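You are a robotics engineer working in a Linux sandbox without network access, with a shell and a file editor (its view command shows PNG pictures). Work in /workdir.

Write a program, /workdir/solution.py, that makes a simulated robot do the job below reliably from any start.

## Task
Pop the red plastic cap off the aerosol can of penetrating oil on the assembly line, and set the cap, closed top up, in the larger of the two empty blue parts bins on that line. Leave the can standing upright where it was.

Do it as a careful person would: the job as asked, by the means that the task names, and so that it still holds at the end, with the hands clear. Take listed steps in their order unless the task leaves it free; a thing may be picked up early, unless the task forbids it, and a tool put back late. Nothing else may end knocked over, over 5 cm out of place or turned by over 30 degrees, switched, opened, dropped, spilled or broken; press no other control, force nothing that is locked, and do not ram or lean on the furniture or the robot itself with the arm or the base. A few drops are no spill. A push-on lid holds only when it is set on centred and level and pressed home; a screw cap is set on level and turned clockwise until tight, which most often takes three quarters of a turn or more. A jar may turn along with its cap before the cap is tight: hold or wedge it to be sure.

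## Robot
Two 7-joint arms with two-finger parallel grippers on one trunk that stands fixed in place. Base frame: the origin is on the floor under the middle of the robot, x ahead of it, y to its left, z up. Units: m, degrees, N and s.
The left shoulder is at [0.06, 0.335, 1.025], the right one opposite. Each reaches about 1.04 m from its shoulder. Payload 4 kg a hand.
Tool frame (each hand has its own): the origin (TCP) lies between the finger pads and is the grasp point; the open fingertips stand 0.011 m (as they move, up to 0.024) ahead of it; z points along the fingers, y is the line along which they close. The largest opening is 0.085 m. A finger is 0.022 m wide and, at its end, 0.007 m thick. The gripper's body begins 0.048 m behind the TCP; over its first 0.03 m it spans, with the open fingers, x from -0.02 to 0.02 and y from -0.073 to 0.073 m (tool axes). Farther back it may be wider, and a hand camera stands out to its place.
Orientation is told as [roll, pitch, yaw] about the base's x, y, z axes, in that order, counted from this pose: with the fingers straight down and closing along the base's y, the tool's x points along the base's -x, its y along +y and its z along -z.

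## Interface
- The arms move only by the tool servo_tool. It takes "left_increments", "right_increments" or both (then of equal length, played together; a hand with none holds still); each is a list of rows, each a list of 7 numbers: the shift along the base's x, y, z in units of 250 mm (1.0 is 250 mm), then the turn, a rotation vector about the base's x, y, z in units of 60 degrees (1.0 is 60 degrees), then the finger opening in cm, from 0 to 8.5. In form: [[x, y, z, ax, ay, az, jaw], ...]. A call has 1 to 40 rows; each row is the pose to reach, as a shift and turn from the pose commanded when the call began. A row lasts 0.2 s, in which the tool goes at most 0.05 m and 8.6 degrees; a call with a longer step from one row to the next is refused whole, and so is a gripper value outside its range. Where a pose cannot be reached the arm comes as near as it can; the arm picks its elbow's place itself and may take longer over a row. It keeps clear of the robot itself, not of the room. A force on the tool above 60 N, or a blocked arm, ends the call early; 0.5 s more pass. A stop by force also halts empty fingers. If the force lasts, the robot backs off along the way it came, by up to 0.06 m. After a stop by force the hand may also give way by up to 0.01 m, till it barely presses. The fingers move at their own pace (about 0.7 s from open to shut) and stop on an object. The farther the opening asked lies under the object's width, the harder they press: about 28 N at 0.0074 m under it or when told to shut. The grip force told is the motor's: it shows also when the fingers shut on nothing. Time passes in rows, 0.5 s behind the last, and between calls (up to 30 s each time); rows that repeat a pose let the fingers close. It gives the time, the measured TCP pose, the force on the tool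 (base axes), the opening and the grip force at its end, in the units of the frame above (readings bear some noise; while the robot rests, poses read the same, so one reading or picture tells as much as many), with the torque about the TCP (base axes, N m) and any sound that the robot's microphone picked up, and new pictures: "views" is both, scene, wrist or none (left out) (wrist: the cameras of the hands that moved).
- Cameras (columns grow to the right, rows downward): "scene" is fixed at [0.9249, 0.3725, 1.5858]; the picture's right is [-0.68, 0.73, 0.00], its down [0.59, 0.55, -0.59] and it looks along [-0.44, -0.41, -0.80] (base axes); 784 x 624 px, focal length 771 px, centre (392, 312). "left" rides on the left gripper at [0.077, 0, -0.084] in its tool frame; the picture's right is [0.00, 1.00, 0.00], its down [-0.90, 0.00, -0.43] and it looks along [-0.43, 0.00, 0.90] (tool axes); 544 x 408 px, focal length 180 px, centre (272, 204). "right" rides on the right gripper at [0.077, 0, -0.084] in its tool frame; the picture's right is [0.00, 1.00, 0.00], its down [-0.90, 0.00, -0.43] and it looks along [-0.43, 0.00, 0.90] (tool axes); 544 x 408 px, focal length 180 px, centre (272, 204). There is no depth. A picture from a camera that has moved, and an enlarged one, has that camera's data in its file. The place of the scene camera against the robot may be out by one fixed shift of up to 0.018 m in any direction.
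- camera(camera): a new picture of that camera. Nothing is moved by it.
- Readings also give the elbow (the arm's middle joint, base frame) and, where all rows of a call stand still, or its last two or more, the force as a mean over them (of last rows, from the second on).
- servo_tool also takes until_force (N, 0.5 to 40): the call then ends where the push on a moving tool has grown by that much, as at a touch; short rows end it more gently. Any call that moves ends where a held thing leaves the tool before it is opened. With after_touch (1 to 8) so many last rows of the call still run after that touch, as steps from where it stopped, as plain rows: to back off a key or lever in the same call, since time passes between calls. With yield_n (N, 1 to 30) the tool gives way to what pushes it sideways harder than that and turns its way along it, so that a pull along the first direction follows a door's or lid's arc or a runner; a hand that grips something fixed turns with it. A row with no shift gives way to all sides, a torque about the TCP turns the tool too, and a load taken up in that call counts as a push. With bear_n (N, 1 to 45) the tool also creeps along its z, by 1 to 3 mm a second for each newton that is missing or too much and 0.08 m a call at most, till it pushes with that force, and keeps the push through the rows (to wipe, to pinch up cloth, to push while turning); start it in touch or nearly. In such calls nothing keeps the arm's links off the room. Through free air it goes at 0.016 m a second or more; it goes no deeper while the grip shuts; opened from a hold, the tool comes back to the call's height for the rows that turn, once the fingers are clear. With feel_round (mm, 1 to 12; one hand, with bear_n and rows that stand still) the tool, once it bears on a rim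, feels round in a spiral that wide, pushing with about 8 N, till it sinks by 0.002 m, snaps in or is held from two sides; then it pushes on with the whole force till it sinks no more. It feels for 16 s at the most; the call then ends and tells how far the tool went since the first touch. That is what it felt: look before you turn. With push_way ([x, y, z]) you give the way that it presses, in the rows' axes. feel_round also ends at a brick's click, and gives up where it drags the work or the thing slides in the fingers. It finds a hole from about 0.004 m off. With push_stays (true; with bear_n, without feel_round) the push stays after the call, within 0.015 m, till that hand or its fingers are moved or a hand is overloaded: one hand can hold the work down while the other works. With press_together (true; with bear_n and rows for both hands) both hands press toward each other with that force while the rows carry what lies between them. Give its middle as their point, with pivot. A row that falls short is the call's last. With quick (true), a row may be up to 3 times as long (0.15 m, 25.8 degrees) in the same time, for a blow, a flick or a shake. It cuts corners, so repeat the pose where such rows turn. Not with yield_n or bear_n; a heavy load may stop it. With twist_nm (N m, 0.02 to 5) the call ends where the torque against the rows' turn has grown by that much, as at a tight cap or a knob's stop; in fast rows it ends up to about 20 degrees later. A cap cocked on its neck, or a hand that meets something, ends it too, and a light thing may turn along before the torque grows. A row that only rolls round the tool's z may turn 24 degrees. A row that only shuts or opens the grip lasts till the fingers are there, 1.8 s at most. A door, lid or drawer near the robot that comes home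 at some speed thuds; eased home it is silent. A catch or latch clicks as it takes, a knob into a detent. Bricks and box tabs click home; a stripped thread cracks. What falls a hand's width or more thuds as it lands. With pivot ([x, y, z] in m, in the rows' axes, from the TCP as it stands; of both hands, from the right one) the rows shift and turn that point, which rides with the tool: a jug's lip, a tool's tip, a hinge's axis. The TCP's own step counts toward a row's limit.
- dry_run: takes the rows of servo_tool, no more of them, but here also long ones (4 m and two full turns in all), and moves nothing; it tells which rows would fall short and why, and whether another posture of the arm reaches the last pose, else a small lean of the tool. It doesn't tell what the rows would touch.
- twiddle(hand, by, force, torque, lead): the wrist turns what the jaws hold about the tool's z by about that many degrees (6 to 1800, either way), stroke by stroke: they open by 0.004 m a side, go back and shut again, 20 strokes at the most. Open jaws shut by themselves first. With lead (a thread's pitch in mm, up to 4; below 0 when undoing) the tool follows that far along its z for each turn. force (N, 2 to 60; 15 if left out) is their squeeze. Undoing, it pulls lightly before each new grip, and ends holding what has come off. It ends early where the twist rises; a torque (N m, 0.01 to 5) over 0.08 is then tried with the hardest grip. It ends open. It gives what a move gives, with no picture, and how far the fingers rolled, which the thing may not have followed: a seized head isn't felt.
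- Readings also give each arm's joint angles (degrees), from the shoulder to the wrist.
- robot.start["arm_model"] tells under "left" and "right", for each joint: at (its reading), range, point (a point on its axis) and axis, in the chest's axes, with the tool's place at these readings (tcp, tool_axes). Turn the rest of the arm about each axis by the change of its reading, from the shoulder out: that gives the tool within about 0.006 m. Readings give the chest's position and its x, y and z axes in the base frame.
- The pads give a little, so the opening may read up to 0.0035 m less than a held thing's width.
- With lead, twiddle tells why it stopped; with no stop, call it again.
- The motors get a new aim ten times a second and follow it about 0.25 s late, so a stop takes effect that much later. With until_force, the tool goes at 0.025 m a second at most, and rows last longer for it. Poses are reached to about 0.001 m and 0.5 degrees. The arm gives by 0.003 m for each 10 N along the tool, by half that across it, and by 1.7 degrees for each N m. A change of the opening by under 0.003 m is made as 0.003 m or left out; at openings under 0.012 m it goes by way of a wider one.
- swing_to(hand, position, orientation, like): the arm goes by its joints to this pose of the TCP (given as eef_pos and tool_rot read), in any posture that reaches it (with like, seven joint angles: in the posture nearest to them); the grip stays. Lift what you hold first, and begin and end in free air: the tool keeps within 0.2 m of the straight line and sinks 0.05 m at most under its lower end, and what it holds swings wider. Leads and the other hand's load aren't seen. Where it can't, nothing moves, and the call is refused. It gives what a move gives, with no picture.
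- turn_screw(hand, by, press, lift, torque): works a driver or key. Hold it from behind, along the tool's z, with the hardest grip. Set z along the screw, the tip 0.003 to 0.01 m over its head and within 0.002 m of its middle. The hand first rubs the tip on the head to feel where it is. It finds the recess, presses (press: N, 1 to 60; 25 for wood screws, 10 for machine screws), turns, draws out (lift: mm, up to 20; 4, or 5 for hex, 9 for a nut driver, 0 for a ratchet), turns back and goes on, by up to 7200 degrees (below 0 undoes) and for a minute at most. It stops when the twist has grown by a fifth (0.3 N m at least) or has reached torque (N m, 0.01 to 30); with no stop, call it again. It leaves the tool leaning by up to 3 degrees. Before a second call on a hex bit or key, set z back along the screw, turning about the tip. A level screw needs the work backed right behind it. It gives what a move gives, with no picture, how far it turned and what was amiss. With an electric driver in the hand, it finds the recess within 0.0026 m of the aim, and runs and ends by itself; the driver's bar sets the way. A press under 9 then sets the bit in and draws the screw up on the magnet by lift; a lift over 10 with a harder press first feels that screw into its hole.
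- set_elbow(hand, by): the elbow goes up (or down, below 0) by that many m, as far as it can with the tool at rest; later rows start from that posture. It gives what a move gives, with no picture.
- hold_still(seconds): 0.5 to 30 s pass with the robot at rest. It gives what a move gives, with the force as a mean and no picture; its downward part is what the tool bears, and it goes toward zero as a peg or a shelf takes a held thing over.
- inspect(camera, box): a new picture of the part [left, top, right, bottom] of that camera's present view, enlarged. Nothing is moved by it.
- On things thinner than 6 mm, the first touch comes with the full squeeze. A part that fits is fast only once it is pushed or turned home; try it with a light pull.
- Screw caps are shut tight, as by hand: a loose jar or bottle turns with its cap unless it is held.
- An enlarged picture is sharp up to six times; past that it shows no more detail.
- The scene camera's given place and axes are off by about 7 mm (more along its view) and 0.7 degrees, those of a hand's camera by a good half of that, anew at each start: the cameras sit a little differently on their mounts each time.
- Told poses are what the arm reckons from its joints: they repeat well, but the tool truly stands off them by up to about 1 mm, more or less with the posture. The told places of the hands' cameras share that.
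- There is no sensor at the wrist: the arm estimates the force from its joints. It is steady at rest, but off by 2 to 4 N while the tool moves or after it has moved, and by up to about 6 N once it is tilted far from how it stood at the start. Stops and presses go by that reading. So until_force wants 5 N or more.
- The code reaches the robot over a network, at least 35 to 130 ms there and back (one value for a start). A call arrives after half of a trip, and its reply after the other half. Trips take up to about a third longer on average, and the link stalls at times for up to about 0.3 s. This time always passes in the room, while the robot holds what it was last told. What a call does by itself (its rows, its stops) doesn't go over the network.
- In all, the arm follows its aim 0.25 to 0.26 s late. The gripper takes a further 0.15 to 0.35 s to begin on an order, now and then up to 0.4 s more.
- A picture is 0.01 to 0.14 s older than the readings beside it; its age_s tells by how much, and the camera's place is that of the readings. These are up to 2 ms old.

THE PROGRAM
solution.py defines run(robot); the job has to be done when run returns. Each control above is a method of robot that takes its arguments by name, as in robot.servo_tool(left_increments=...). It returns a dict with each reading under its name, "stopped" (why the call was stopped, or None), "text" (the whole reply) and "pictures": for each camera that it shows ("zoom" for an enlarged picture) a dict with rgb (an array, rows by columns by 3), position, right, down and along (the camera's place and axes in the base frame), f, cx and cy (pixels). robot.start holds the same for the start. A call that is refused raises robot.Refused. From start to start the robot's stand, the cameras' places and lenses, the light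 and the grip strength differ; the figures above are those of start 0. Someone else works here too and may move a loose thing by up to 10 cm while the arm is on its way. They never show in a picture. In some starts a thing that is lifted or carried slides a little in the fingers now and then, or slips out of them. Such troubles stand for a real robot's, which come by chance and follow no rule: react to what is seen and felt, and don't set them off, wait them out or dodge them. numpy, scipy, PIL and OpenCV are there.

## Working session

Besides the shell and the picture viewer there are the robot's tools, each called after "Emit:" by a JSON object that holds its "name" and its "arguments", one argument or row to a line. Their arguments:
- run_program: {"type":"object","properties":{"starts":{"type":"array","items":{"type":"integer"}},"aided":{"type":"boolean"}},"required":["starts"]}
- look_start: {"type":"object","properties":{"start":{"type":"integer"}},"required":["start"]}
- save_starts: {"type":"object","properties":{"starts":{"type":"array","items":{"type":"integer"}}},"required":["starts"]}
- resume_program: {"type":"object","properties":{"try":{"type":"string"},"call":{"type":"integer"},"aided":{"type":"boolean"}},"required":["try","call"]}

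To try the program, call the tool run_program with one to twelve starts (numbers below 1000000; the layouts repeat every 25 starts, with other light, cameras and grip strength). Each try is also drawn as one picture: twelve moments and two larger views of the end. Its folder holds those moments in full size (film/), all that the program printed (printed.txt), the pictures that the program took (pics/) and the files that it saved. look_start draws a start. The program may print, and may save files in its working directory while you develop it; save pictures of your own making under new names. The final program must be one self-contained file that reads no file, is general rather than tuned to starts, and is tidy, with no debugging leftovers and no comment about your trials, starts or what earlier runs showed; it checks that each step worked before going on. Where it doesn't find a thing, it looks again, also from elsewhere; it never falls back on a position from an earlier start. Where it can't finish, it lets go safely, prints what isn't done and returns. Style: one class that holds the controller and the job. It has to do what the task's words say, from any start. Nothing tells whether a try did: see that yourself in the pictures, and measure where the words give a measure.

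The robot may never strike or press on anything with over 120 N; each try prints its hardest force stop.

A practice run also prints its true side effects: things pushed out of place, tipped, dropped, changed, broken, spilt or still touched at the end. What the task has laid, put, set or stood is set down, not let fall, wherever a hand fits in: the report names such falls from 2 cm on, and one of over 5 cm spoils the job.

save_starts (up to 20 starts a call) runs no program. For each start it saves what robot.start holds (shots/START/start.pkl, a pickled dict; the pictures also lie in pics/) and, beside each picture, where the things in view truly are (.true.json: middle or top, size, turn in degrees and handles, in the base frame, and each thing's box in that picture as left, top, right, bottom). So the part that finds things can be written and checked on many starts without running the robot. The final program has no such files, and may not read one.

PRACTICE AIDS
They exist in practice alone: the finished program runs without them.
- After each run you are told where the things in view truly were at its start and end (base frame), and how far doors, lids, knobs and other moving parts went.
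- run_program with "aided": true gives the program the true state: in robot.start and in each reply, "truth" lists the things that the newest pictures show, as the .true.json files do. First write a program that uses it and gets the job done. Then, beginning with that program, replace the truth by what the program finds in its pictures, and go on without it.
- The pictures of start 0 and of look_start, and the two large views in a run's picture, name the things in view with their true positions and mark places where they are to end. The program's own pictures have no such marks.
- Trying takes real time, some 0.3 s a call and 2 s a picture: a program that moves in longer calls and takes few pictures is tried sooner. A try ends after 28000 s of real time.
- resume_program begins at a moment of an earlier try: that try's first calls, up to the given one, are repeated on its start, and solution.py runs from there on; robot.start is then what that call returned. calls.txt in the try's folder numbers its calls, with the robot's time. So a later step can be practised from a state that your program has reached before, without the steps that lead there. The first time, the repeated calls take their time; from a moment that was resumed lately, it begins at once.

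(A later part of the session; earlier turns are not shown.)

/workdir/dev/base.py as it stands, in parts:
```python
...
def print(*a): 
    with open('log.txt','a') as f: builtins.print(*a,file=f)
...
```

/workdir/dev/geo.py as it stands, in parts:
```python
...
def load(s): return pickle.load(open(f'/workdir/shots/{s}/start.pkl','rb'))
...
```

Emit:
{"name": "run_program", "arguments": {
  "starts": [7,8,26,29,32,35,37,39,41,43,45,27],
  "aided": true
}}

```text
start 7: the program ran to its end; ended at 64 s after 35 calls; force stops 0; side effects: none; picture: runs/016_start7/film.png
truly, at the start (base frame, m): penetrating oil can middle [0.94, 0.09, 0.861], turned 0.0 degrees
truly, at the end (base frame, m): penetrating oil can middle [0.942, 0.092, 0.861], turned -1.0 degrees; parts bin middle [1.0, 0.409, 0.817], turned 0.0 degrees; lid middle [1.003, 0.409, 0.806], turned 19.0 degrees; parts bin middle [1.065, -0.145, 0.81], turned 0.0 degrees; pump body middle [1.218, 0.321, 0.907], turned -93.0 degrees; pump body middle [1.214, 0.571, 0.907], turned -93.0 degrees; pump body middle [1.204, 0.071, 0.907], turned -93.0 degrees
truly, parts that move: marking machine head slides from -7 (shut) to 22 (open) mm: 0 at the start, 0 to 0 on the way, 0 at the end; assembly line stop button slides from 0 (shut) to 10 (open) mm: 0 at the start, 0 to 0 on the way, 0 at the end

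start 8: the program ran to its end; ended at 60 s after 33 calls; force stops 0; side effects: none; picture: runs/016_start8/film.png
truly, at the start (base frame, m): penetrating oil can middle [0.89, 0.09, 0.861], turned 0.0 degrees
truly, at the end (base frame, m): penetrating oil can middle [0.892, 0.094, 0.861], turned 2.0 degrees; parts bin middle [0.95, 0.409, 0.817], turned 0.0 degrees; lid middle [0.951, 0.409, 0.806], turned 17.0 degrees; parts bin middle [1.015, -0.145, 0.81], turned 0.0 degrees; pump body middle [1.168, 0.321, 0.907], turned -93.0 degrees; pump body middle [1.164, 0.571, 0.907], turned -93.0 degrees; pump body middle [1.154, 0.071, 0.907], turned -93.0 degrees
truly, parts that move: assembly line stop button slides from 0 (shut) to 10 (open) mm: 0 at the start, 0 to 0 on the way, 0 at the end

start 26: the program ran to its end; ended at 58 s after 33 calls; force stops 0; side effects: none; picture: runs/016_start26/film.png
truly, at the start (base frame, m): penetrating oil can middle [0.94, 0.09, 0.861], turned 0.0 degrees
truly, at the end (base frame, m): penetrating oil can middle [0.938, 0.089, 0.861], turned 0.0 degrees; parts bin middle [1.0, 0.409, 0.817], turned 0.0 degrees; lid middle [1.0, 0.407, 0.806], turned 16.0 degrees; parts bin middle [1.065, -0.145, 0.81], turned 0.0 degrees; pump body middle [1.218, 0.321, 0.907], turned -93.0 degrees; pump body middle [1.214, 0.571, 0.907], turned -93.0 degrees; pump body middle [1.204, 0.071, 0.907], turned -93.0 degrees; pump casing middle [1.24, -0.18, 0.92], turned -90.0 degrees
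truly, parts that move: assembly line stop button slides from 0 (shut) to 10 (open) mm: 0 at the start, 0 to 0 on the way, 0 at the end

start 29: the program ran to its end; ended at 56 s after 31 calls; force stops 0; side effects: none; picture: runs/016_start29/film.png
truly, at the start (base frame, m): penetrating oil can middle [0.94, 0.09, 0.861], turned 0.0 degrees
truly, at the end (base frame, m): penetrating oil can middle [0.941, 0.091, 0.861], turned 0.0 degrees; parts bin middle [1.0, 0.409, 0.817], turned 0.0 degrees; lid middle [1.002, 0.409, 0.806], turned 20.0 degrees; parts bin middle [1.065, -0.145, 0.81], turned 0.0 degrees; pump body middle [1.218, 0.321, 0.907], turned -93.0 degrees; pump body middle [1.214, 0.571, 0.907], turned -93.0 degrees; pump body middle [1.204, 0.071, 0.907], turned -93.0 degrees
truly, parts that move: marking machine head slides from -7 (shut) to 22 (open) mm: 0 at the start, 0 to 0 on the way, 0 at the end; assembly line stop button slides from 0 (shut) to 10 (open) mm: 0 at the start, 0 to 0 on the way, 0 at the end

start 32: the program ran to its end; ended at 63 s after 35 calls; force stops 0; side effects: none; picture: runs/016_start32/film.png
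truly, at the start (base frame, m): penetrating oil can middle [0.94, 0.09, 0.861], turned 0.0 degrees
truly, at the end (base frame, m): penetrating oil can middle [0.94, 0.09, 0.861], turned -1.0 degrees; parts bin middle [1.0, 0.409, 0.817], turned 0.0 degrees; lid middle [1.002, 0.409, 0.806], turned 20.0 degrees; parts bin middle [1.065, -0.145, 0.81], turned 0.0 degrees; pump body middle [1.218, 0.321, 0.907], turned -93.0 degrees; pump body middle [1.214, 0.571, 0.907], turned -93.0 degrees; pump body middle [1.204, 0.071, 0.907], turned -93.0 degrees
truly, parts that move: marking machine head slides from -7 (shut) to 22 (open) mm: 0 at the start, 0 to 0 on the way, 0 at the end; assembly line stop button slides from 0 (shut) to 10 (open) mm: 0 at the start, 0 to 0 on the way, 0 at the end

start 35: the program ran to its end; ended at 57 s after 33 calls; force stops 0; side effects: none; picture: runs/016_start35/film.png
truly, at the start (base frame, m): penetrating oil can middle [0.94, 0.09, 0.861], turned 0.0 degrees
truly, at the end (base frame, m): penetrating oil can middle [0.939, 0.091, 0.861], turned 1.0 degrees; parts bin middle [1.001, 0.409, 0.817], turned 0.0 degrees; lid middle [1.004, 0.253, 0.813], turned 34.0 degrees; parts bin middle [1.065, -0.145, 0.81], turned 0.0 degrees; pump body middle [1.218, 0.321, 0.907], turned -93.0 degrees; pump body middle [1.214, 0.571, 0.907], turned -93.0 degrees; pump body middle [1.204, 0.071, 0.907], turned -93.0 degrees
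truly, parts that move: assembly line stop button slides from 0 (shut) to 10 (open) mm: 0 at the start, 0 to 0 on the way, 0 at the end

start 37: the program ran to its end; ended at 60 s after 33 calls; force stops 0; side effects: none; picture: runs/016_start37/film.png
truly, at the start (base frame, m): penetrating oil can middle [0.94, 0.09, 0.861], turned 0.0 degrees; marking machine head middle [0.515, 0.699, 0.972], slid to 0.0 (shut -0.007, open 0.022); name plate middle [0.29, 0.565, 0.791], turned 0.0 degrees
truly, at the end (base frame, m): penetrating oil can middle [0.941, 0.09, 0.861], turned -1.0 degrees; parts bin middle [1.0, 0.409, 0.817], turned 0.0 degrees; lid middle [1.003, 0.408, 0.806], turned 19.0 degrees; parts bin middle [1.065, -0.145, 0.81], turned 0.0 degrees; pump body middle [1.218, 0.321, 0.907], turned -93.0 degrees; pump body middle [1.214, 0.571, 0.907], turned -93.0 degrees; pump body middle [1.204, 0.071, 0.907], turned -93.0 degrees
truly, parts that move: marking machine head slides from -7 (shut) to 22 (open) mm: 0 at the start, 0 to 0 on the way, 0 at the end; assembly line stop button slides from 0 (shut) to 10 (open) mm: 0 at the start, 0 to 0 on the way, 0 at the end

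start 39: the program ran to its end; ended at 60 s after 33 calls; force stops 0; side effects: none; picture: runs/016_start39/film.png
truly, at the start (base frame, m): penetrating oil can middle [0.94, 0.09, 0.861], turned 0.0 degrees
truly, at the end (base frame, m): penetrating oil can middle [0.938, 0.087, 0.861], turned -1.0 degrees; parts bin middle [1.001, 0.409, 0.817], turned 0.0 degrees; lid middle [1.002, 0.409, 0.806], turned 20.0 degrees; parts bin middle [1.065, -0.145, 0.81], turned 0.0 degrees; pump body middle [1.218, 0.321, 0.907], turned -93.0 degrees; pump body middle [1.214, 0.571, 0.907], turned -93.0 degrees; pump body middle [1.204, 0.071, 0.907], turned -93.0 degrees
truly, parts that move: assembly line stop button slides from 0 (shut) to 10 (open) mm: 0 at the start, 0 to 0 on the way, 0 at the end

start 41: the program ran to its end; ended at 60 s after 33 calls; force stops 0; side effects: none; picture: runs/016_start41/film.png
truly, at the start (base frame, m): penetrating oil can middle [0.94, 0.09, 0.861], turned 0.0 degrees
truly, at the end (base frame, m): penetrating oil can middle [0.938, 0.088, 0.861], turned 0.0 degrees; parts bin middle [1.001, 0.409, 0.817], turned 0.0 degrees; lid middle [1.002, 0.409, 0.806], turned 20.0 degrees; parts bin middle [1.065, -0.145, 0.81], turned 0.0 degrees; pump body middle [1.218, 0.321, 0.907], turned -93.0 degrees; pump body middle [1.214, 0.571, 0.907], turned -93.0 degrees; pump body middle [1.204, 0.071, 0.907], turned -93.0 degrees
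truly, parts that move: assembly line stop button slides from 0 (shut) to 10 (open) mm: 0 at the start, 0 to 0 on the way, 0 at the end

start 43: the program ran to its end; ended at 59 s after 33 calls; force stops 0; side effects: none; picture: runs/016_start43/film.png
truly, at the start (base frame, m): penetrating oil can middle [0.94, 0.09, 0.861], turned 0.0 degrees
truly, at the end (base frame, m): penetrating oil can middle [0.941, 0.091, 0.861], turned 0.0 degrees; parts bin middle [1.001, 0.409, 0.817], turned 0.0 degrees; lid middle [1.002, 0.41, 0.806], turned 20.0 degrees; parts bin middle [1.065, -0.145, 0.81], turned 0.0 degrees; pump body middle [1.218, 0.321, 0.907], turned -93.0 degrees; pump body middle [1.214, 0.571, 0.907], turned -93.0 degrees; pump body middle [1.204, 0.071, 0.907], turned -93.0 degrees
truly, parts that move: assembly line stop button slides from 0 (shut) to 10 (open) mm: 0 at the start, 0 to 0 on the way, 0 at the end

start 45: the program ran to its end; ended at 66 s after 35 calls; force stops 0; side effects: none; picture: runs/016_start45/film.png
truly, at the start (base frame, m): penetrating oil can middle [0.94, 0.09, 0.861], turned 0.0 degrees
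truly, at the end (base frame, m): penetrating oil can middle [0.943, 0.091, 0.861], turned -1.0 degrees; parts bin middle [1.0, 0.409, 0.817], turned 0.0 degrees; lid middle [1.002, 0.408, 0.806], turned 19.0 degrees; parts bin middle [1.065, -0.145, 0.81], turned 0.0 degrees; pump body middle [1.218, 0.321, 0.907], turned -93.0 degrees; pump body middle [1.214, 0.571, 0.907], turned -93.0 degrees; pump body middle [1.204, 0.071, 0.907], turned -93.0 degrees
truly, parts that move: assembly line stop button slides from 0 (shut) to 10 (open) mm: 0 at the start, 0 to 0 on the way, 0 at the end

start 27: the program ran to its end; ended at 51 s after 30 calls; force stops 0; side effects: none; picture: runs/016_start27/film.png
truly, at the start (base frame, m): penetrating oil can middle [0.89, 0.09, 0.861], turned 0.0 degrees; marking machine head middle [0.465, 0.699, 0.972], slid to 0.0 (shut -0.007, open 0.022)
truly, at the end (base frame, m): penetrating oil can middle [0.894, 0.091, 0.861], turned -1.0 degrees; parts bin middle [0.95, 0.409, 0.817], turned 0.0 degrees; lid middle [0.953, 0.409, 0.806], turned 19.0 degrees; parts bin middle [1.015, -0.145, 0.81], turned 0.0 degrees; pump body middle [1.168, 0.321, 0.907], turned -93.0 degrees; pump body middle [1.164, 0.571, 0.907], turned -93.0 degrees; pump body middle [1.154, 0.071, 0.907], turned -93.0 degrees
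truly, parts that move: marking machine head slides from -7 (shut) to 22 (open) mm: 0 at the start, 0 to 0 on the way, 0 at the end; assembly line stop button slides from 0 (shut) to 10 (open) mm: 0 at the start, 0 to 0 on the way, 0 at the end
```

```bash
cd /workdir; for s in 7 8 26 29 32 35 37 39 41 43 45 27; do echo == $s; grep -hE '^>> (press|pull|rock|POP|down|MOVED)' runs/016_start$s/log.txt | cut -c4-150; done; grep -n -A4 -E '^\[(up|over|above)\]' runs/016_start35/log.txt | cut -c1-170
```

```text
== 7
press [-2.9 -1.9  3.9] [0.9412, 0.0906, 0.8303]
pull0 dz 0.0000 FL [ 1.3  0.1 -3.8] FR [-0.1  1.6  5.3] TL [0.14 0.07 0.08] 0 0 [0.942, 0.09, 0.861] None None
pull1 dz 0.0000 FL [ 1.2  0.8 -3.7] FR [-1.3  1.3  4.5] TL [0.08 0.01 0.02] 0 0 [0.942, 0.091, 0.861] None None
pull2 dz 0.0000 FL [ 1.7  0.9 -4. ] FR [-3.   0.3  5.8] TL [ 0.08 -0.24 -0.05] 0 0 [0.942, 0.09, 0.861] None None
pull3 dz 0.0000 FL [ 1.4  0.8 -3.3] FR [-2.   0.7  3.6] TL [-0.15  0.    0.  ] 0 0 [0.942, 0.09, 0.861] None None
rock1 dz 0.0001 FL [ 1.6 -1.  -3.6] FR [1.  1.6 4. ] TL [0.09 0.04 0.01] 0 0 [0.942, 0.091, 0.861] None None
rock-1 dz 0.0003 FL [ 2.1 -0.7 -3.3] FR [-1.1  0.4  3.8] TL [0.14 0.16 0.08] 0 0 [0.942, 0.091, 0.861] None None
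rock2 dz 0.0110 FL [2.6 0.2 0.2] FR [1.  2.7 5.5] TL [0.22 0.02 0.03] 1 0 [0.942, 0.09, 0.861] pop None
POP rock2 0.94 43.6
down [1.0029, 0.409, 0.8203] [1.1, -0.4, -0.7] stopped in row 9 (left hand): the force on the tool changed by as much as was asked; the commanded p
== 8
press [-3.3 -1.3  4.5] [0.8904, 0.0901, 0.8305]
pull0 dz 0.0000 FL [ 1.3  0.  -4.6] FR [-1.3 -0.7  4.7] TL [-0.05  0.09 -0.08] 0 0 [0.891, 0.09, 0.861] None None
pull1 dz 0.0004 FL [ 0.8  0.1 -9.4] FR [-1.  -0.5  4.9] TL [-0.07  0.05 -0.09] 0 0 [0.892, 0.09, 0.861] None None
pull2 dz 0.0002 FL [-0.1  0.3 -9. ] FR [-0.3 -0.2  4.2] TL [-0.13 -0.03 -0.05] 0 0 [0.891, 0.09, 0.861] None None
pull3 dz 0.0000 FL [ 0.2 -0.2 -8.9] FR [-1.2 -0.6  4.6] TL [-0.08 -0.14 -0.01] 0 0 [0.891, 0.091, 0.861] None None
rock1 dz 0.0117 FL [ 0.   1.2 -1.6] FR [ 1.9 -0.2  3.9] TL [-0.09  0.11 -0.23] 0 0 [0.891, 0.09, 0.861] pop None
POP rock1 0.89 28.6
down [0.9529, 0.4095, 0.822] [0.9, -2.0, 2.4] stopped in row 8 (left hand): the force on the tool changed by as much as was asked; the commanded po
== 26
press [-2.8 -1.7  3.7] [0.9406, 0.0909, 0.83]
pull0 dz -0.0001 FL [-0.1  0.3 -5. ] FR [-4.4 -1.7  4. ] TL [-0.22 -0.13 -0.08] 0 0 [0.941, 0.09, 0.861] None None
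pull1 dz -0.0001 FL [ 0.8 -0.7 -6.8] FR [-5.  -2.3  3.6] TL [-0.34 -0.18 -0.07] 0 0 [0.941, 0.09, 0.861] None None
pull2 dz -0.0001 FL [-0.3 -0.9 -7.2] FR [-3.1 -1.1  5.4] TL [-0.22 -0.31 -0.12] 0 0 [0.941, 0.09, 0.861] None None
pull3 dz -0.0001 FL [ 0.1 -0.6 -6.4] FR [-1.9 -1.2  3. ] TL [-0.4  -0.14 -0.08] 0 0 [0.941, 0.09, 0.861] None None
rock1 dz 0.0121 FL [-1.2 -2.1 -1.9] FR [-1.5 -1.2  3.4] TL [-0.17 -0.12  0.  ] 0 0 [0.941, 0.09, 0.861] pop None
POP rock1 0.94 23.3
down [1.0015, 0.4089, 0.8209] [0.6, 0.8, 1.8] stopped in row 9 (left hand): the force on the tool changed by as much as was asked; the commanded po
== 29
press [-0.6  1.6  6.6] [0.941, 0.0895, 0.8312]
pull0 dz 0.0000 FL [-4.8  0.1 -4.4] FR [ 1.1 -1.7  2.6] TL [ 0.05 -0.31  0.28] 0 0 [0.941, 0.091, 0.861] None None
pull1 dz 0.0000 FL [-1.7  2.1 -5.3] FR [-0.1 -0.2  2.6] TL [-0.23  0.21  0.07] 0 0 [0.941, 0.091, 0.861] None None
pull2 dz 0.0087 FL [-3.  -0.7 -3.4] FR [-0.7 -0.6  2.2] TL [ 0.2  -0.19  0.28] 0 0 [0.941, 0.091, 0.861] pop None
POP pull2 0.94 38.6
down [1.0029, 0.4087, 0.8208] [-0.2, 1.2, 4.5] stopped in row 8 (left hand): the force on the tool changed by as much as was asked; the commanded p
== 32
press [-2.7  0.2  4.8] [0.9406, 0.0905, 0.8307]
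pull0 dz 0.0000 FL [ 0.8  0.5 -2.9] FR [-1.   1.6  4.6] TL [-0.03  0.09  0.  ] 0 0 [0.941, 0.09, 0.861] None None
pull1 dz 0.0000 FL [ 0.8  0.8 -3.4] FR [-0.2  1.2  3.7] TL [-0.14  0.   -0.02] 0 0 [0.941, 0.09, 0.861] None None
pull2 dz 0.0000 FL [ 2.1  0.7 -3.6] FR [-1.3  0.4  4.4] TL [-0.16 -0.02 -0.07] 0 0 [0.941, 0.09, 0.861] None None
pull3 dz 0.0000 FL [ 1.3  1.3 -3.4] FR [0.  1.2 5.1] TL [-0.13  0.01 -0.05] 0 0 [0.941, 0.09, 0.861] None None
rock1 dz 0.0000 FL [ 4.  -0.4 -3.5] FR [-2.1  0.2  4. ] TL [-0.01  0.13 -0.08] 0 0 [0.941, 0.09, 0.861] None None
rock-1 dz 0.0000 FL [ 1.3  2.5 -2.3] FR [-0.1  0.5  4. ] TL [-0.17  0.21 -0.25] 0 0 [0.941, 0.09, 0.861] None None
rock2 dz 0.0127 FL [3.9 2.4 0. ] FR [-1.9  1.3  5. ] TL [-0.13  0.4  -0.2 ] 1 0 [0.941, 0.09, 0.861] pop None
POP rock2 0.94 26.5
down [1.0021, 0.4087, 0.8198] [0.4, 1.0, 2.1] stopped in row 8 (left hand): the force on the tool changed by as much as was asked; the commanded po
== 35
press [-1.3  1.2  6. ] [0.9398, 0.0904, 0.8303]
pull0 dz 0.0000 FL [-0.7  0.1 -1.9] FR [-0.5 -0.9  5.2] TL [-0.09  0.   -0.05] 0 0 [0.94, 0.092, 0.861] None None
pull1 dz 0.0001 FL [ 0.8  0.2 -4. ] FR [-1.6 -1.5  4.9] TL [0.02 0.1  0.05] 0 0 [0.94, 0.092, 0.861] None None
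pull2 dz 0.0000 FL [ 0.5 -0.3 -7.6] FR [-1.5 -1.2  5.3] TL [0.   0.04 0.02] 0 0 [0.94, 0.092, 0.861] None None
pull3 dz 0.0000 FL [ 0.3 -1.1 -8.4] FR [-2.1 -2.2  6.2] TL [ 0.1  -0.18 -0.01] 0 0 [0.94, 0.091, 0.861] None None
rock1 dz 0.0108 FL [-0.7 -4.9 -4.2] FR [-0.6 -2.1  4.7] TL [0.05 0.07 0.13] 0 0 [0.94, 0.091, 0.861] pop None
POP rock1 0.94 24.7
down [1.0021, 0.4087, 0.8202] [0.0, -1.5, -0.8] stopped in row 9 (left hand): the force on the tool changed by as much as was asked; the commanded 
== 37
press [-3.5 -0.9  6. ] [0.941, 0.0898, 0.8307]
pull0 dz 0.0000 FL [-0.7  0.9 -3.2] FR [-0.6  1.   4.7] TL [ 0.    0.08 -0.15] 0 0 [0.942, 0.09, 0.861] None None
pull1 dz 0.0000 FL [-1.2  0.9 -4.9] FR [0.6 1.  6. ] TL [-0.01 -0.09 -0.25] 0 0 [0.942, 0.09, 0.861] None None
pull2 dz 0.0000 FL [-1.   0.3 -5.3] FR [-0.2 -0.1  4.2] TL [-0.21 -0.19 -0.04] 0 0 [0.942, 0.09, 0.861] None None
pull3 dz 0.0000 FL [-0.2  1.1 -3.9] FR [0.5 0.  4.7] TL [-0.18  0.08 -0.12] 0 0 [0.941, 0.09, 0.861] None None
rock1 dz 0.0120 FL [-0.8  0.6  0.2] FR [-0.5 -0.4  5.3] TL [0.05 0.01 0.05] 0 0 [0.941, 0.09, 0.861] pop None
POP rock1 0.94 26.6
down [1.0028, 0.4089, 0.8201] [-1.9, 0.1, 2.4] stopped in row 9 (left hand): the force on the tool changed by as much as was asked; the commanded p
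== 39
press [-0.1  0.3  3.9] [0.9407, 0.0898, 0.8306]
pull0 dz 0.0000 FL [ 2.2 -0.2 -2.3] FR [1.8 1.1 5.9] TL [0.03 0.26 0.02] 0 0 [0.941, 0.09, 0.861] None None
pull1 dz 0.0000 FL [ 3.2 -1.1 -3.6] FR [0.1 0.1 5.4] TL [-0.04  0.19  0.  ] 0 0 [0.941, 0.09, 0.861] None None
pull2 dz 0.0000 FL [ 3.5 -1.2 -3.8] FR [0.8 0.1 4.7] TL [-0.11  0.13 -0.01] 0 0 [0.941, 0.09, 0.861] None None
pull3 dz 0.0000 FL [ 3.5 -0.9 -3.9] FR [2.  1.2 5.9] TL [-0.01  0.11 -0.02] 0 0 [0.941, 0.09, 0.861] None None
rock1 dz 0.0116 FL [ 2.   0.3 -1.8] FR [ 2.  -0.4  4.4] TL [-0.17 -0.21 -0.29] 0 0 [0.941, 0.09, 0.861] pop None
POP rock1 0.94 27.6
down [1.0024, 0.4084, 0.8197] [3.3, -1.1, -1.5] stopped in row 8 (left hand): the force on the tool changed by as much as was asked; the commanded 
== 41
press [-1.1 -0.6  3.9] [0.9411, 0.0909, 0.83]
pull0 dz 0.0001 FL [ 1.1  0.4 -5.3] FR [0.  0.8 4.3] TL [-0.14  0.07  0.02] 0 0 [0.941, 0.09, 0.861] None None
pull1 dz 0.0001 FL [ 2.5 -0.4 -5.2] FR [-1.2  0.4  4. ] TL [-0.23 -0.02  0.06] 0 0 [0.941, 0.09, 0.861] None None
pull2 dz 0.0001 FL [ 2.7 -0.5 -5.5] FR [-1.5  1.2  4.2] TL [-0.22 -0.07  0.03] 0 0 [0.941, 0.09, 0.861] None None
pull3 dz 0.0000 FL [ 1.6  0.2 -4.6] FR [0.6 1.9 2.3] TL [-0.32  0.03  0.  ] 0 0 [0.941, 0.09, 0.861] None None
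rock1 dz 0.0125 FL [ 0.3  1.2 -1.5] FR [0.4 1.6 4.9] TL [-0.17 -0.15 -0.03] 1 0 [0.941, 0.09, 0.861] pop None
POP rock1 0.94 29.0
down [1.0021, 0.4092, 0.8195] [0.2, -1.0, 2.0] stopped in row 9 (left hand): the force on the tool changed by as much as was asked; the commanded p
== 43
press [-1.5 -0.8  4.4] [0.9409, 0.0901, 0.8305]
pull0 dz 0.0000 FL [ 2.4 -0.2 -4.2] FR [-2.5  0.2  4.3] TL [ 0.02 -0.16 -0.01] 0 0 [0.941, 0.09, 0.861] None None
pull1 dz 0.0000 FL [ 0.9  0.3 -3.7] FR [0.3 1.  3.3] TL [-0.06 -0.1   0.01] 0 0 [0.941, 0.091, 0.861] None None
pull2 dz 0.0000 FL [-0.1  0.8 -3.2] FR [1.3 1.1 3.7] TL [-0.02 -0.13 -0.01] 0 0 [0.941, 0.091, 0.861] None None
pull3 dz -0.0001 FL [ 2.3  0.2 -4.4] FR [-2.5  0.4  5.4] TL [ 0.08 -0.25 -0.02] 0 0 [0.941, 0.091, 0.861] None None
rock1 dz 0.0132 FL [ 0.6  1.  -0.9] FR [-1.9 -0.8  3.1] TL [ 0.01 -0.19 -0.06] 1 0 [0.941, 0.09, 0.861] pop None
POP rock1 0.94 23.3
down [1.0021, 0.4091, 0.8194] [-1.5, 1.2, -2.1] stopped in row 8 (left hand): the force on the tool changed by as much as was asked; the commanded 
== 45
press [0.5 0.5 4.8] [0.9405, 0.09, 0.8307]
pull0 dz 0.0000 FL [-0.4 -0.6 -3.6] FR [-1.6 -0.7  5.7] TL [0.16 0.09 0.09] 0 0 [0.942, 0.09, 0.861] None None
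pull1 dz 0.0000 FL [-0.3 -0.6 -4.3] FR [-1.7 -0.6  5.9] TL [0.11 0.08 0.06] 0 0 [0.942, 0.09, 0.861] None None
pull2 dz 0.0000 FL [-2.3  0.5 -3.1] FR [ 1.5 -0.3  3.2] TL [-0.09  0.24  0.08] 0 0 [0.942, 0.09, 0.861] None None
pull3 dz 0.0000 FL [-1.2 -0.8 -5. ] FR [ 0.5 -0.4  5.5] TL [ 0.05 -0.05  0.06] 0 0 [0.941, 0.09, 0.861] None None
rock1 dz 0.0000 FL [-0.4 -0.3 -5. ] FR [-2.1 -0.8  4.4] TL [-0.04 -0.11  0.12] 0 0 [0.941, 0.09, 0.861] None None
rock-1 dz 0.0000 FL [-2.8 -1.4 -5.2] FR [-0.1  0.4  4.7] TL [ 0.23 -0.19  0.3 ] 0 0 [0.941, 0.09, 0.861] None None
rock2 dz 0.0100 FL [-3.7 -1.9  0.9] FR [ 0.5 -0.1  4.2] TL [ 0.2  -0.06  0.39] 0 0 [0.941, 0.09, 0.861] pop None
POP rock2 0.94 32.2
down [1.0019, 0.4091, 0.8193] [-0.9, 2.5, 0.5] stopped in row 7 (left hand): the force on the tool changed by as much as was asked; the commanded p
== 27
press [-3.  -3.4  6.4] [0.891, 0.0901, 0.8303]
pull0 dz 0.0001 FL [-0.1 -0.5 -5.7] FR [-2.3 -1.5  2.4] TL [-0.02 -0.07 -0.06] 0 0 [0.892, 0.09, 0.861] None None
pull1 dz 0.0189 FL [ 0.4 -0.3  2.1] FR [ 1.1 -1.5  4.3] TL [-0.23  0.08 -0.42] 1 0 [0.893, 0.089, 0.861] pop None
POP pull1 0.89 44.5
down [0.9518, 0.4093, 0.8197] [1.4, -0.5, 3.4] stopped in row 9 (left hand): the force on the tool changed by as much as was asked; the commanded p
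57:[up] t=38.4 stop=None []
58-     L [0.9383, 0.093, 0.9961] [-0.3, 43.8, 163.6] F[0.7, -1.3, 0.3] T[0.22, 0.11, 0.0] w0.0657 g25.3 q[14.4, 65.1, -1.9, 21.7, 1.0, 49.3, 1.4]
59-     R [0.9411, 0.0886, 0.83] [0.2, 75.4, -142.0] F[1.4, 0.1, 5.3] T[-0.1, -0.37, -0.23] w0.0657 g24.4 q[7.6, 91.4, -54.1, 36.7, 51.4, -7.3, 8.9]
60-        penetrating oil can [0.94, 0.091, 0.861] 0 1.0 [0.066, 0.066, 0.162]
61-        lid [0.939, 0.091, 0.981] 0 1.0 [0.066, 0.066, 0.046]
--
63:[over] t=41.5 stop=stopped in row 9 (left hand): the held thing left the tool; the commanded pose is now the measured one ['heard: thud', 'stopped in row 9 (left hand)
64-     L [0.9483, 0.2978, 0.9914] [0.0, 44.2, -179.8] F[-0.2, 0.8, 2.4] T[-0.06, 0.1, -0.12] w0.0 g20.5 q[3.2, 58.8, 1.9, 36.4, 0.7, 40.6, -3.4]
65-     R [0.9408, 0.0889, 0.83] [0.2, 75.4, -142.0] F[0.5, 0.3, 0.7] T[-0.16, -0.24, -0.11] w0.0657 g25.0 q[7.5, 91.4, -54.0, 36.9, 51.3, -7.3, 8.9]
66-        penetrating oil can [0.94, 0.092, 0.861] 0 1.0 [0.066, 0.066, 0.162]
67-        lid [1.015, 0.263, 0.813] 90 -146.0 [0.066, 0.066, 0.046]
--
69:[above] t=44.0 stop=None []
70-     L [0.9991, 0.4089, 0.9097] [0.2, 44.2, -175.8] F[1.2, -1.3, 0.2] T[0.12, 0.17, 0.07] w0.0 g20.0 q[-5.1, 79.4, 0.5, 5.1, -1.6, 51.2, 1.4]
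71-     R [0.9409, 0.0888, 0.83] [0.2, 75.4, -142.0] F[-1.0, -0.1, 0.4] T[-0.07, -0.19, -0.1] w0.0657 g25.0 q[7.5, 91.4, -54.0, 36.8, 51.4, -7.3, 8.9]
72-        penetrating oil can [0.94, 0.092, 0.861] 0 1.0 [0.066, 0.066, 0.162]
73-        lid [1.015, 0.263, 0.813] 90 -146.0 [0.066, 0.066, 0.046]
```

Emit:
{"name": "run_program", "arguments": {
  "starts": [50,34,17,19,21,22,23,24,60,33,85,110],
  "aided": true
}}

```text
start 50: the program ran to its end; ended at 53 s after 30 calls; force stops 0; side effects: none; picture: runs/017_start50/film.png
truly, at the start (base frame, m): penetrating oil can middle [0.84, 0.09, 0.861], turned 0.0 degrees; marking machine head middle [0.415, 0.699, 0.972], slid to 0.0 (shut -0.007, open 0.022)
truly, at the end (base frame, m): penetrating oil can middle [0.843, 0.09, 0.861], turned -1.0 degrees; parts bin middle [0.9, 0.409, 0.817], turned 0.0 degrees; lid middle [0.903, 0.408, 0.806], turned 19.0 degrees; parts bin middle [0.965, -0.145, 0.81], turned 0.0 degrees; pump body middle [1.118, 0.321, 0.907], turned -93.0 degrees; pump body middle [1.114, 0.571, 0.907], turned -93.0 degrees; pump body middle [1.104, 0.071, 0.907], turned -93.0 degrees
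truly, parts that move: marking machine head slides from -7 (shut) to 22 (open) mm: 0 at the start, 0 to 0 on the way, 0 at the end; assembly line stop button slides from 0 (shut) to 10 (open) mm: 0 at the start, 0 to 0 on the way, 0 at the end

start 34: the program ran to its end; ended at 54 s after 31 calls; force stops 0; side effects: none; picture: runs/017_start34/film.png
truly, at the start (base frame, m): penetrating oil can middle [0.84, 0.09, 0.861], turned 0.0 degrees
truly, at the end (base frame, m): penetrating oil can middle [0.841, 0.088, 0.861], turned -1.0 degrees; parts bin middle [0.9, 0.409, 0.817], turned 0.0 degrees; lid middle [0.903, 0.409, 0.806], turned 16.0 degrees; parts bin middle [0.965, -0.145, 0.81], turned 0.0 degrees; pump body middle [1.118, 0.321, 0.907], turned -93.0 degrees; pump body middle [1.114, 0.571, 0.907], turned -93.0 degrees; pump body middle [1.104, 0.071, 0.907], turned -93.0 degrees
truly, parts that move: assembly line stop button slides from 0 (shut) to 10 (open) mm: 0 at the start, 0 to 0 on the way, 0 at the end

start 17: the program ran to its end; ended at 60 s after 33 calls; force stops 0; side effects: none; picture: runs/017_start17/film.png
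truly, at the start (base frame, m): penetrating oil can middle [0.89, 0.09, 0.861], turned 0.0 degrees
truly, at the end (base frame, m): penetrating oil can middle [0.89, 0.089, 0.861], turned -1.0 degrees; parts bin middle [0.951, 0.409, 0.817], turned 0.0 degrees; lid middle [0.951, 0.409, 0.806], turned 18.0 degrees; parts bin middle [1.015, -0.145, 0.81], turned 0.0 degrees; pump body middle [1.168, 0.321, 0.907], turned -93.0 degrees; pump body middle [1.164, 0.571, 0.907], turned -93.0 degrees; pump body middle [1.154, 0.071, 0.907], turned -93.0 degrees
truly, parts that move: assembly line stop button slides from 0 (shut) to 10 (open) mm: 0 at the start, 0 to 0 on the way, 0 at the end

start 19: the program ran to its end; ended at 58 s after 33 calls; force stops 0; side effects: none; picture: runs/017_start19/film.png
truly, at the start (base frame, m): penetrating oil can middle [0.89, 0.09, 0.861], turned 0.0 degrees
truly, at the end (base frame, m): penetrating oil can middle [0.889, 0.086, 0.861], turned -1.0 degrees; parts bin middle [0.95, 0.409, 0.817], turned 0.0 degrees; lid middle [0.95, 0.409, 0.806], turned 16.0 degrees; parts bin middle [1.015, -0.145, 0.81], turned 0.0 degrees; pump body middle [1.168, 0.321, 0.907], turned -93.0 degrees; pump body middle [1.164, 0.571, 0.907], turned -93.0 degrees; pump body middle [1.154, 0.071, 0.907], turned -93.0 degrees
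truly, parts that move: assembly line stop button slides from 0 (shut) to 10 (open) mm: 0 at the start, 0 to 0 on the way, 0 at the end

start 21: the program ran to its end; ended at 56 s after 33 calls; force stops 0; side effects: none; picture: runs/017_start21/film.png
truly, at the start (base frame, m): penetrating oil can middle [0.89, 0.09, 0.861], turned 0.0 degrees
truly, at the end (base frame, m): penetrating oil can middle [0.892, 0.088, 0.861], turned -1.0 degrees; parts bin middle [0.951, 0.409, 0.817], turned 0.0 degrees; lid middle [0.953, 0.408, 0.806], turned 19.0 degrees; parts bin middle [1.015, -0.145, 0.81], turned 0.0 degrees; pump body middle [1.168, 0.321, 0.907], turned -93.0 degrees; pump body middle [1.164, 0.571, 0.907], turned -93.0 degrees; pump body middle [1.154, 0.071, 0.907], turned -93.0 degrees
truly, parts that move: assembly line stop button slides from 0 (shut) to 10 (open) mm: 0 at the start, 0 to 0 on the way, 0 at the end

start 22: the program ran to its end; ended at 53 s after 30 calls; force stops 0; side effects: none; picture: runs/017_start22/film.png
truly, at the start (base frame, m): penetrating oil can middle [0.89, 0.09, 0.861], turned 0.0 degrees
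truly, at the end (base frame, m): penetrating oil can middle [0.892, 0.092, 0.861], turned -1.0 degrees; parts bin middle [0.95, 0.409, 0.817], turned 0.0 degrees; lid middle [0.951, 0.409, 0.806], turned 16.0 degrees; parts bin middle [1.015, -0.145, 0.81], turned 0.0 degrees; pump body middle [1.168, 0.321, 0.907], turned -93.0 degrees; pump body middle [1.164, 0.571, 0.907], turned -93.0 degrees; pump body middle [1.154, 0.071, 0.907], turned -93.0 degrees
truly, parts that move: assembly line stop button slides from 0 (shut) to 10 (open) mm: 0 at the start, 0 to 0 on the way, 0 at the end

start 23: the program ran to its end; ended at 55 s after 31 calls; force stops 0; side effects: none; picture: runs/017_start23/film.png
truly, at the start (base frame, m): penetrating oil can middle [0.89, 0.09, 0.861], turned 0.0 degrees
truly, at the end (base frame, m): penetrating oil can middle [0.892, 0.093, 0.861], turned 0.0 degrees; parts bin middle [0.95, 0.409, 0.817], turned 0.0 degrees; lid middle [0.953, 0.408, 0.806], turned 20.0 degrees; parts bin middle [1.015, -0.145, 0.81], turned 0.0 degrees; pump body middle [1.168, 0.321, 0.907], turned -93.0 degrees; pump body middle [1.164, 0.571, 0.907], turned -93.0 degrees; pump body middle [1.154, 0.071, 0.907], turned -93.0 degrees
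truly, parts that move: assembly line stop button slides from 0 (shut) to 10 (open) mm: 0 at the start, 0 to 0 on the way, 0 at the end

start 24: the program ran to its end; ended at 64 s after 35 calls; force stops 0; side effects: none; picture: runs/017_start24/film.png
truly, at the start (base frame, m): penetrating oil can middle [0.89, 0.09, 0.861], turned 0.0 degrees
truly, at the end (base frame, m): penetrating oil can middle [0.895, 0.092, 0.861], turned -1.0 degrees; parts bin middle [0.95, 0.409, 0.817], turned 0.0 degrees; lid middle [0.952, 0.409, 0.806], turned 19.0 degrees; parts bin middle [1.015, -0.145, 0.81], turned 0.0 degrees; pump body middle [1.168, 0.321, 0.907], turned -93.0 degrees; pump body middle [1.164, 0.571, 0.907], turned -93.0 degrees; pump body middle [1.154, 0.071, 0.907], turned -93.0 degrees
truly, parts that move: assembly line stop button slides from 0 (shut) to 10 (open) mm: 0 at the start, 0 to 0 on the way, 0 at the end

start 60: the program ran to its end; ended at 63 s after 35 calls; force stops 0; side effects: none; picture: runs/017_start60/film.png
truly, at the start (base frame, m): penetrating oil can middle [0.94, 0.09, 0.861], turned 0.0 degrees
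truly, at the end (base frame, m): penetrating oil can middle [0.945, 0.091, 0.861], turned -1.0 degrees; parts bin middle [1.0, 0.409, 0.817], turned 0.0 degrees; lid middle [1.001, 0.408, 0.806], turned 16.0 degrees; parts bin middle [1.065, -0.145, 0.81], turned 0.0 degrees; pump body middle [1.218, 0.321, 0.907], turned -93.0 degrees; pump body middle [1.214, 0.571, 0.907], turned -93.0 degrees; pump body middle [1.204, 0.071, 0.907], turned -93.0 degrees
truly, parts that move: assembly line stop button slides from 0 (shut) to 10 (open) mm: 0 at the start, 0 to 0 on the way, 0 at the end

start 33: the program ran to its end; ended at 56 s after 32 calls; force stops 0; side effects: none; picture: runs/017_start33/film.png
truly, at the start (base frame, m): penetrating oil can middle [0.89, 0.09, 0.861], turned 0.0 degrees
truly, at the end (base frame, m): penetrating oil can middle [0.89, 0.09, 0.861], turned -1.0 degrees; parts bin middle [0.95, 0.409, 0.817], turned 0.0 degrees; lid middle [0.953, 0.409, 0.806], turned 19.0 degrees; parts bin middle [1.015, -0.145, 0.81], turned 0.0 degrees; pump body middle [1.168, 0.321, 0.907], turned -93.0 degrees; pump body middle [1.164, 0.571, 0.907], turned -93.0 degrees; pump body middle [1.154, 0.071, 0.907], turned -93.0 degrees
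truly, parts that move: assembly line stop button slides from 0 (shut) to 10 (open) mm: 0 at the start, 0 to 0 on the way, 0 at the end

start 85: the program ran to its end; ended at 58 s after 33 calls; force stops 0; side effects: none; picture: runs/017_start85/film.png
truly, at the start (base frame, m): penetrating oil can middle [0.94, 0.09, 0.861], turned 0.0 degrees
truly, at the end (base frame, m): penetrating oil can middle [0.941, 0.091, 0.861], turned 0.0 degrees; parts bin middle [1.0, 0.409, 0.817], turned 0.0 degrees; lid middle [1.003, 0.408, 0.806], turned 20.0 degrees; parts bin middle [1.065, -0.145, 0.81], turned 0.0 degrees; pump body middle [1.218, 0.321, 0.907], turned -93.0 degrees; pump body middle [1.214, 0.571, 0.907], turned -93.0 degrees; pump body middle [1.204, 0.071, 0.907], turned -93.0 degrees
truly, parts that move: marking machine head slides from -7 (shut) to 22 (open) mm: 0 at the start, 0 to 0 on the way, 0 at the end; assembly line stop button slides from 0 (shut) to 10 (open) mm: 0 at the start, 0 to 0 on the way, 0 at the end

start 110: the program ran to its end; ended at 55 s after 30 calls; force stops 0; side effects: none; picture: runs/017_start110/film.png
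truly, at the start (base frame, m): penetrating oil can middle [0.94, 0.09, 0.861], turned 0.0 degrees; marking machine head middle [0.515, 0.699, 0.972], slid to 0.0 (shut -0.007, open 0.022); name plate middle [0.29, 0.565, 0.791], turned 0.0 degrees
truly, at the end (base frame, m): penetrating oil can middle [0.938, 0.089, 0.861], turned -1.0 degrees; parts bin middle [1.0, 0.409, 0.817], turned 0.0 degrees; lid middle [1.002, 0.409, 0.806], turned 18.0 degrees; parts bin middle [1.065, -0.145, 0.81], turned 0.0 degrees; pump body middle [1.218, 0.321, 0.907], turned -93.0 degrees; pump body middle [1.214, 0.571, 0.907], turned -93.0 degrees; pump body middle [1.204, 0.071, 0.907], turned -93.0 degrees; pump casing middle [1.24, -0.18, 0.92], turned -90.0 degrees
truly, parts that move: marking machine head slides from -7 (shut) to 22 (open) mm: 0 at the start, 0 to 0 on the way, 0 at the end; assembly line stop button slides from 0 (shut) to 10 (open) mm: 0 at the start, 0 to 0 on the way, 0 at the end
```

View /workdir/runs/016_start35/film.png

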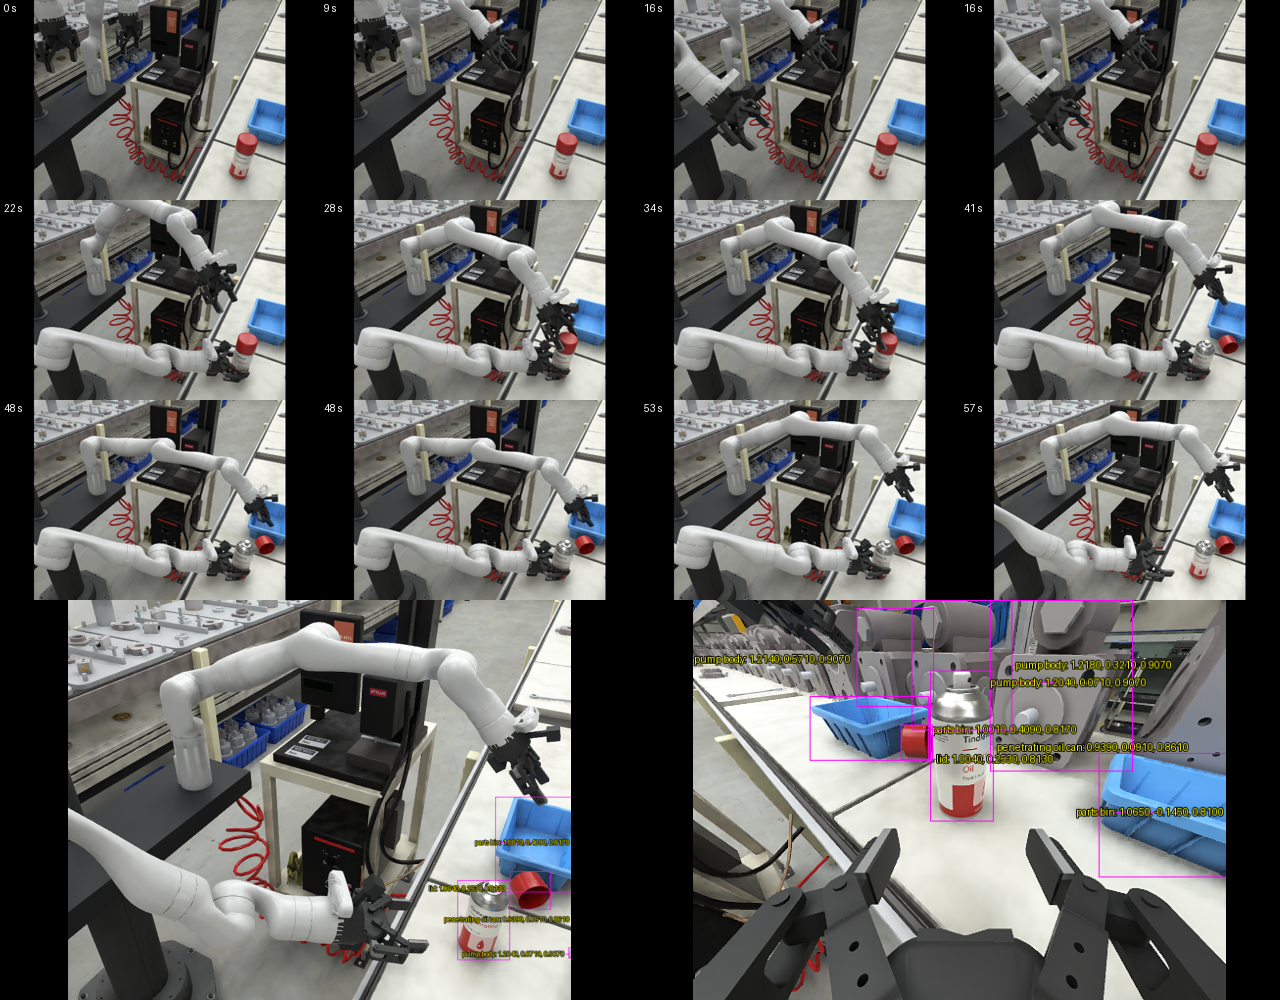

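```bash
cd /workdir; cat > dev/view.py <<'E'
import sys,pickle,numpy as np
from PIL import Image
out,cols=sys.argv[1],int(sys.argv[2]);ims=[pickle.load(open(f,'rb'))['pic']['rgb'] for f in sys.argv[3:]]
h,w=ims[0].shape[:2];rows=-(-len(ims)//cols)
M=Image.new('RGB',(w*cols,h*rows))
for i,a in enumerate(ims): M.paste(Image.fromarray(a).resize((w,h)),(w*(i%cols),h*(i//cols)))
M.save(out)
E
D=runs/015_start4; python3 dev/view.py dev/m.png 3 $D/a_survey_left.pkl $D/a_survey_right.pkl $D/b_pre_left.pkl $D/b_pre_right.pkl $D/c_near_right.pkl $D/e_near_left.pkl $D/h_up_left.pkl $D/j_above_left.pkl $D/l_end_left.pkl
```

```text
(no output)
```

View /workdir/dev/m.png

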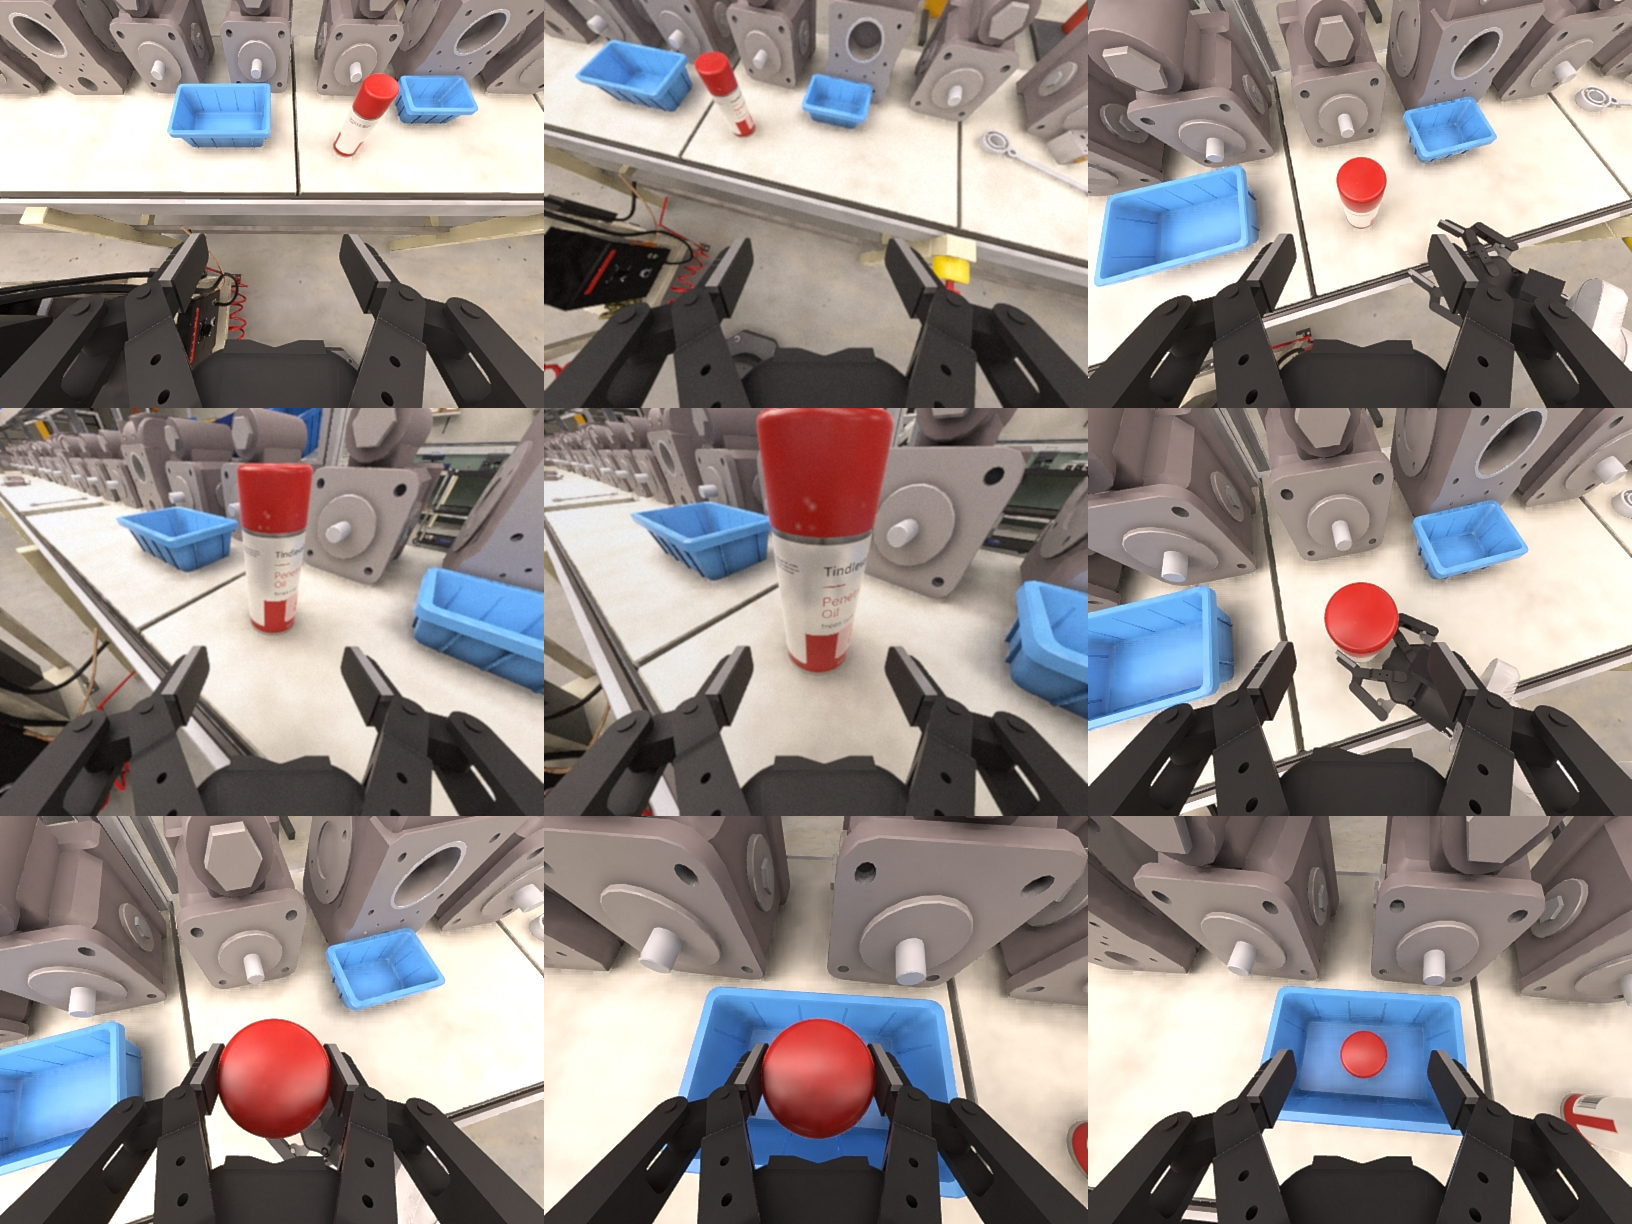

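```bash
cd /workdir; for s in 50 34 17 19 21 22 23 24 60 33 85 110; do grep -hE '^>> (POP|MOVED)' runs/017_start$s/log.txt | cut -c4-60 | tr '\n' ' '; done; echo
# in-hand offsets of the lid at each carry stage
python3 - <<'E'
import pickle,glob,numpy as np
for d in sorted(glob.glob('runs/01[567]_start*')):
    o=[]
    for n in ('h_up_left','i_over_left','j_above_left'):
        try:k=pickle.load(open(f'{d}/{n}.pkl','rb'))
        except: continue
        l=[t for t in k['truth'] if t['name']=='lid']
        if l:o.append((np.round((np.array(l[0]['centre'])-k['state']['left_eef_pos'])*1000).astype(int).tolist(),l[0]['tilt']))
    if o and (abs(o[0][0][2]-o[-1][0][2])>1 or max(x[1] for x in o)>2 or abs(o[0][0][2]+14)>2): print(d,o)
E
python3 dev/view.py dev/m.png 4 $(for s in 7 8 26 29 32 35 37 39 41 43 45 27; do echo runs/016_start$s/a_survey_right.pkl; done); python3 -c "
from PIL import Image
i=Image.open('/workdir/dev/m.png');i.resize((i.width*2//3,i.height*2//3)).save('/workdir/dev/m.png')"
```

```text
POP pull1 0.84 40.8 POP pull2 0.84 37.0 POP rock1 0.89 28.9 POP rock1 0.89 20.5 POP rock1 0.89 22.9 POP pull1 0.89 41.8 POP pull2 0.89 34.0 POP rock2 0.89 25.9 POP rock2 0.94 40.3 POP pull3 0.89 36.0 POP rock1 0.94 27.0 POP pull1 0.94 27.5 
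runs/015_start10 [([1, 0, -14], 0), ([80, -78, -190], 0), ([27, -237, -107], 0)]
runs/016_start35 [([1, -2, -16], 0), ([67, -35, -178], 90), ([16, -146, -97], 90)]
runs/016_start41 [([1, -1, -16], 0), ([0, -1, -15], 0), ([1, 1, -14], 0)]
runs/017_start19 [([0, 0, -14], 1), ([-2, -1, -14], 1), ([-3, -1, -14], 4)]
runs/017_start34 [([-1, 0, -14], 3), ([0, 0, -14], 3), ([-1, 0, -14], 4)]
runs/017_start60 [([-3, 0, -14], 4), ([-2, -2, -14], 4), ([-2, 0, -13], 4)]
```

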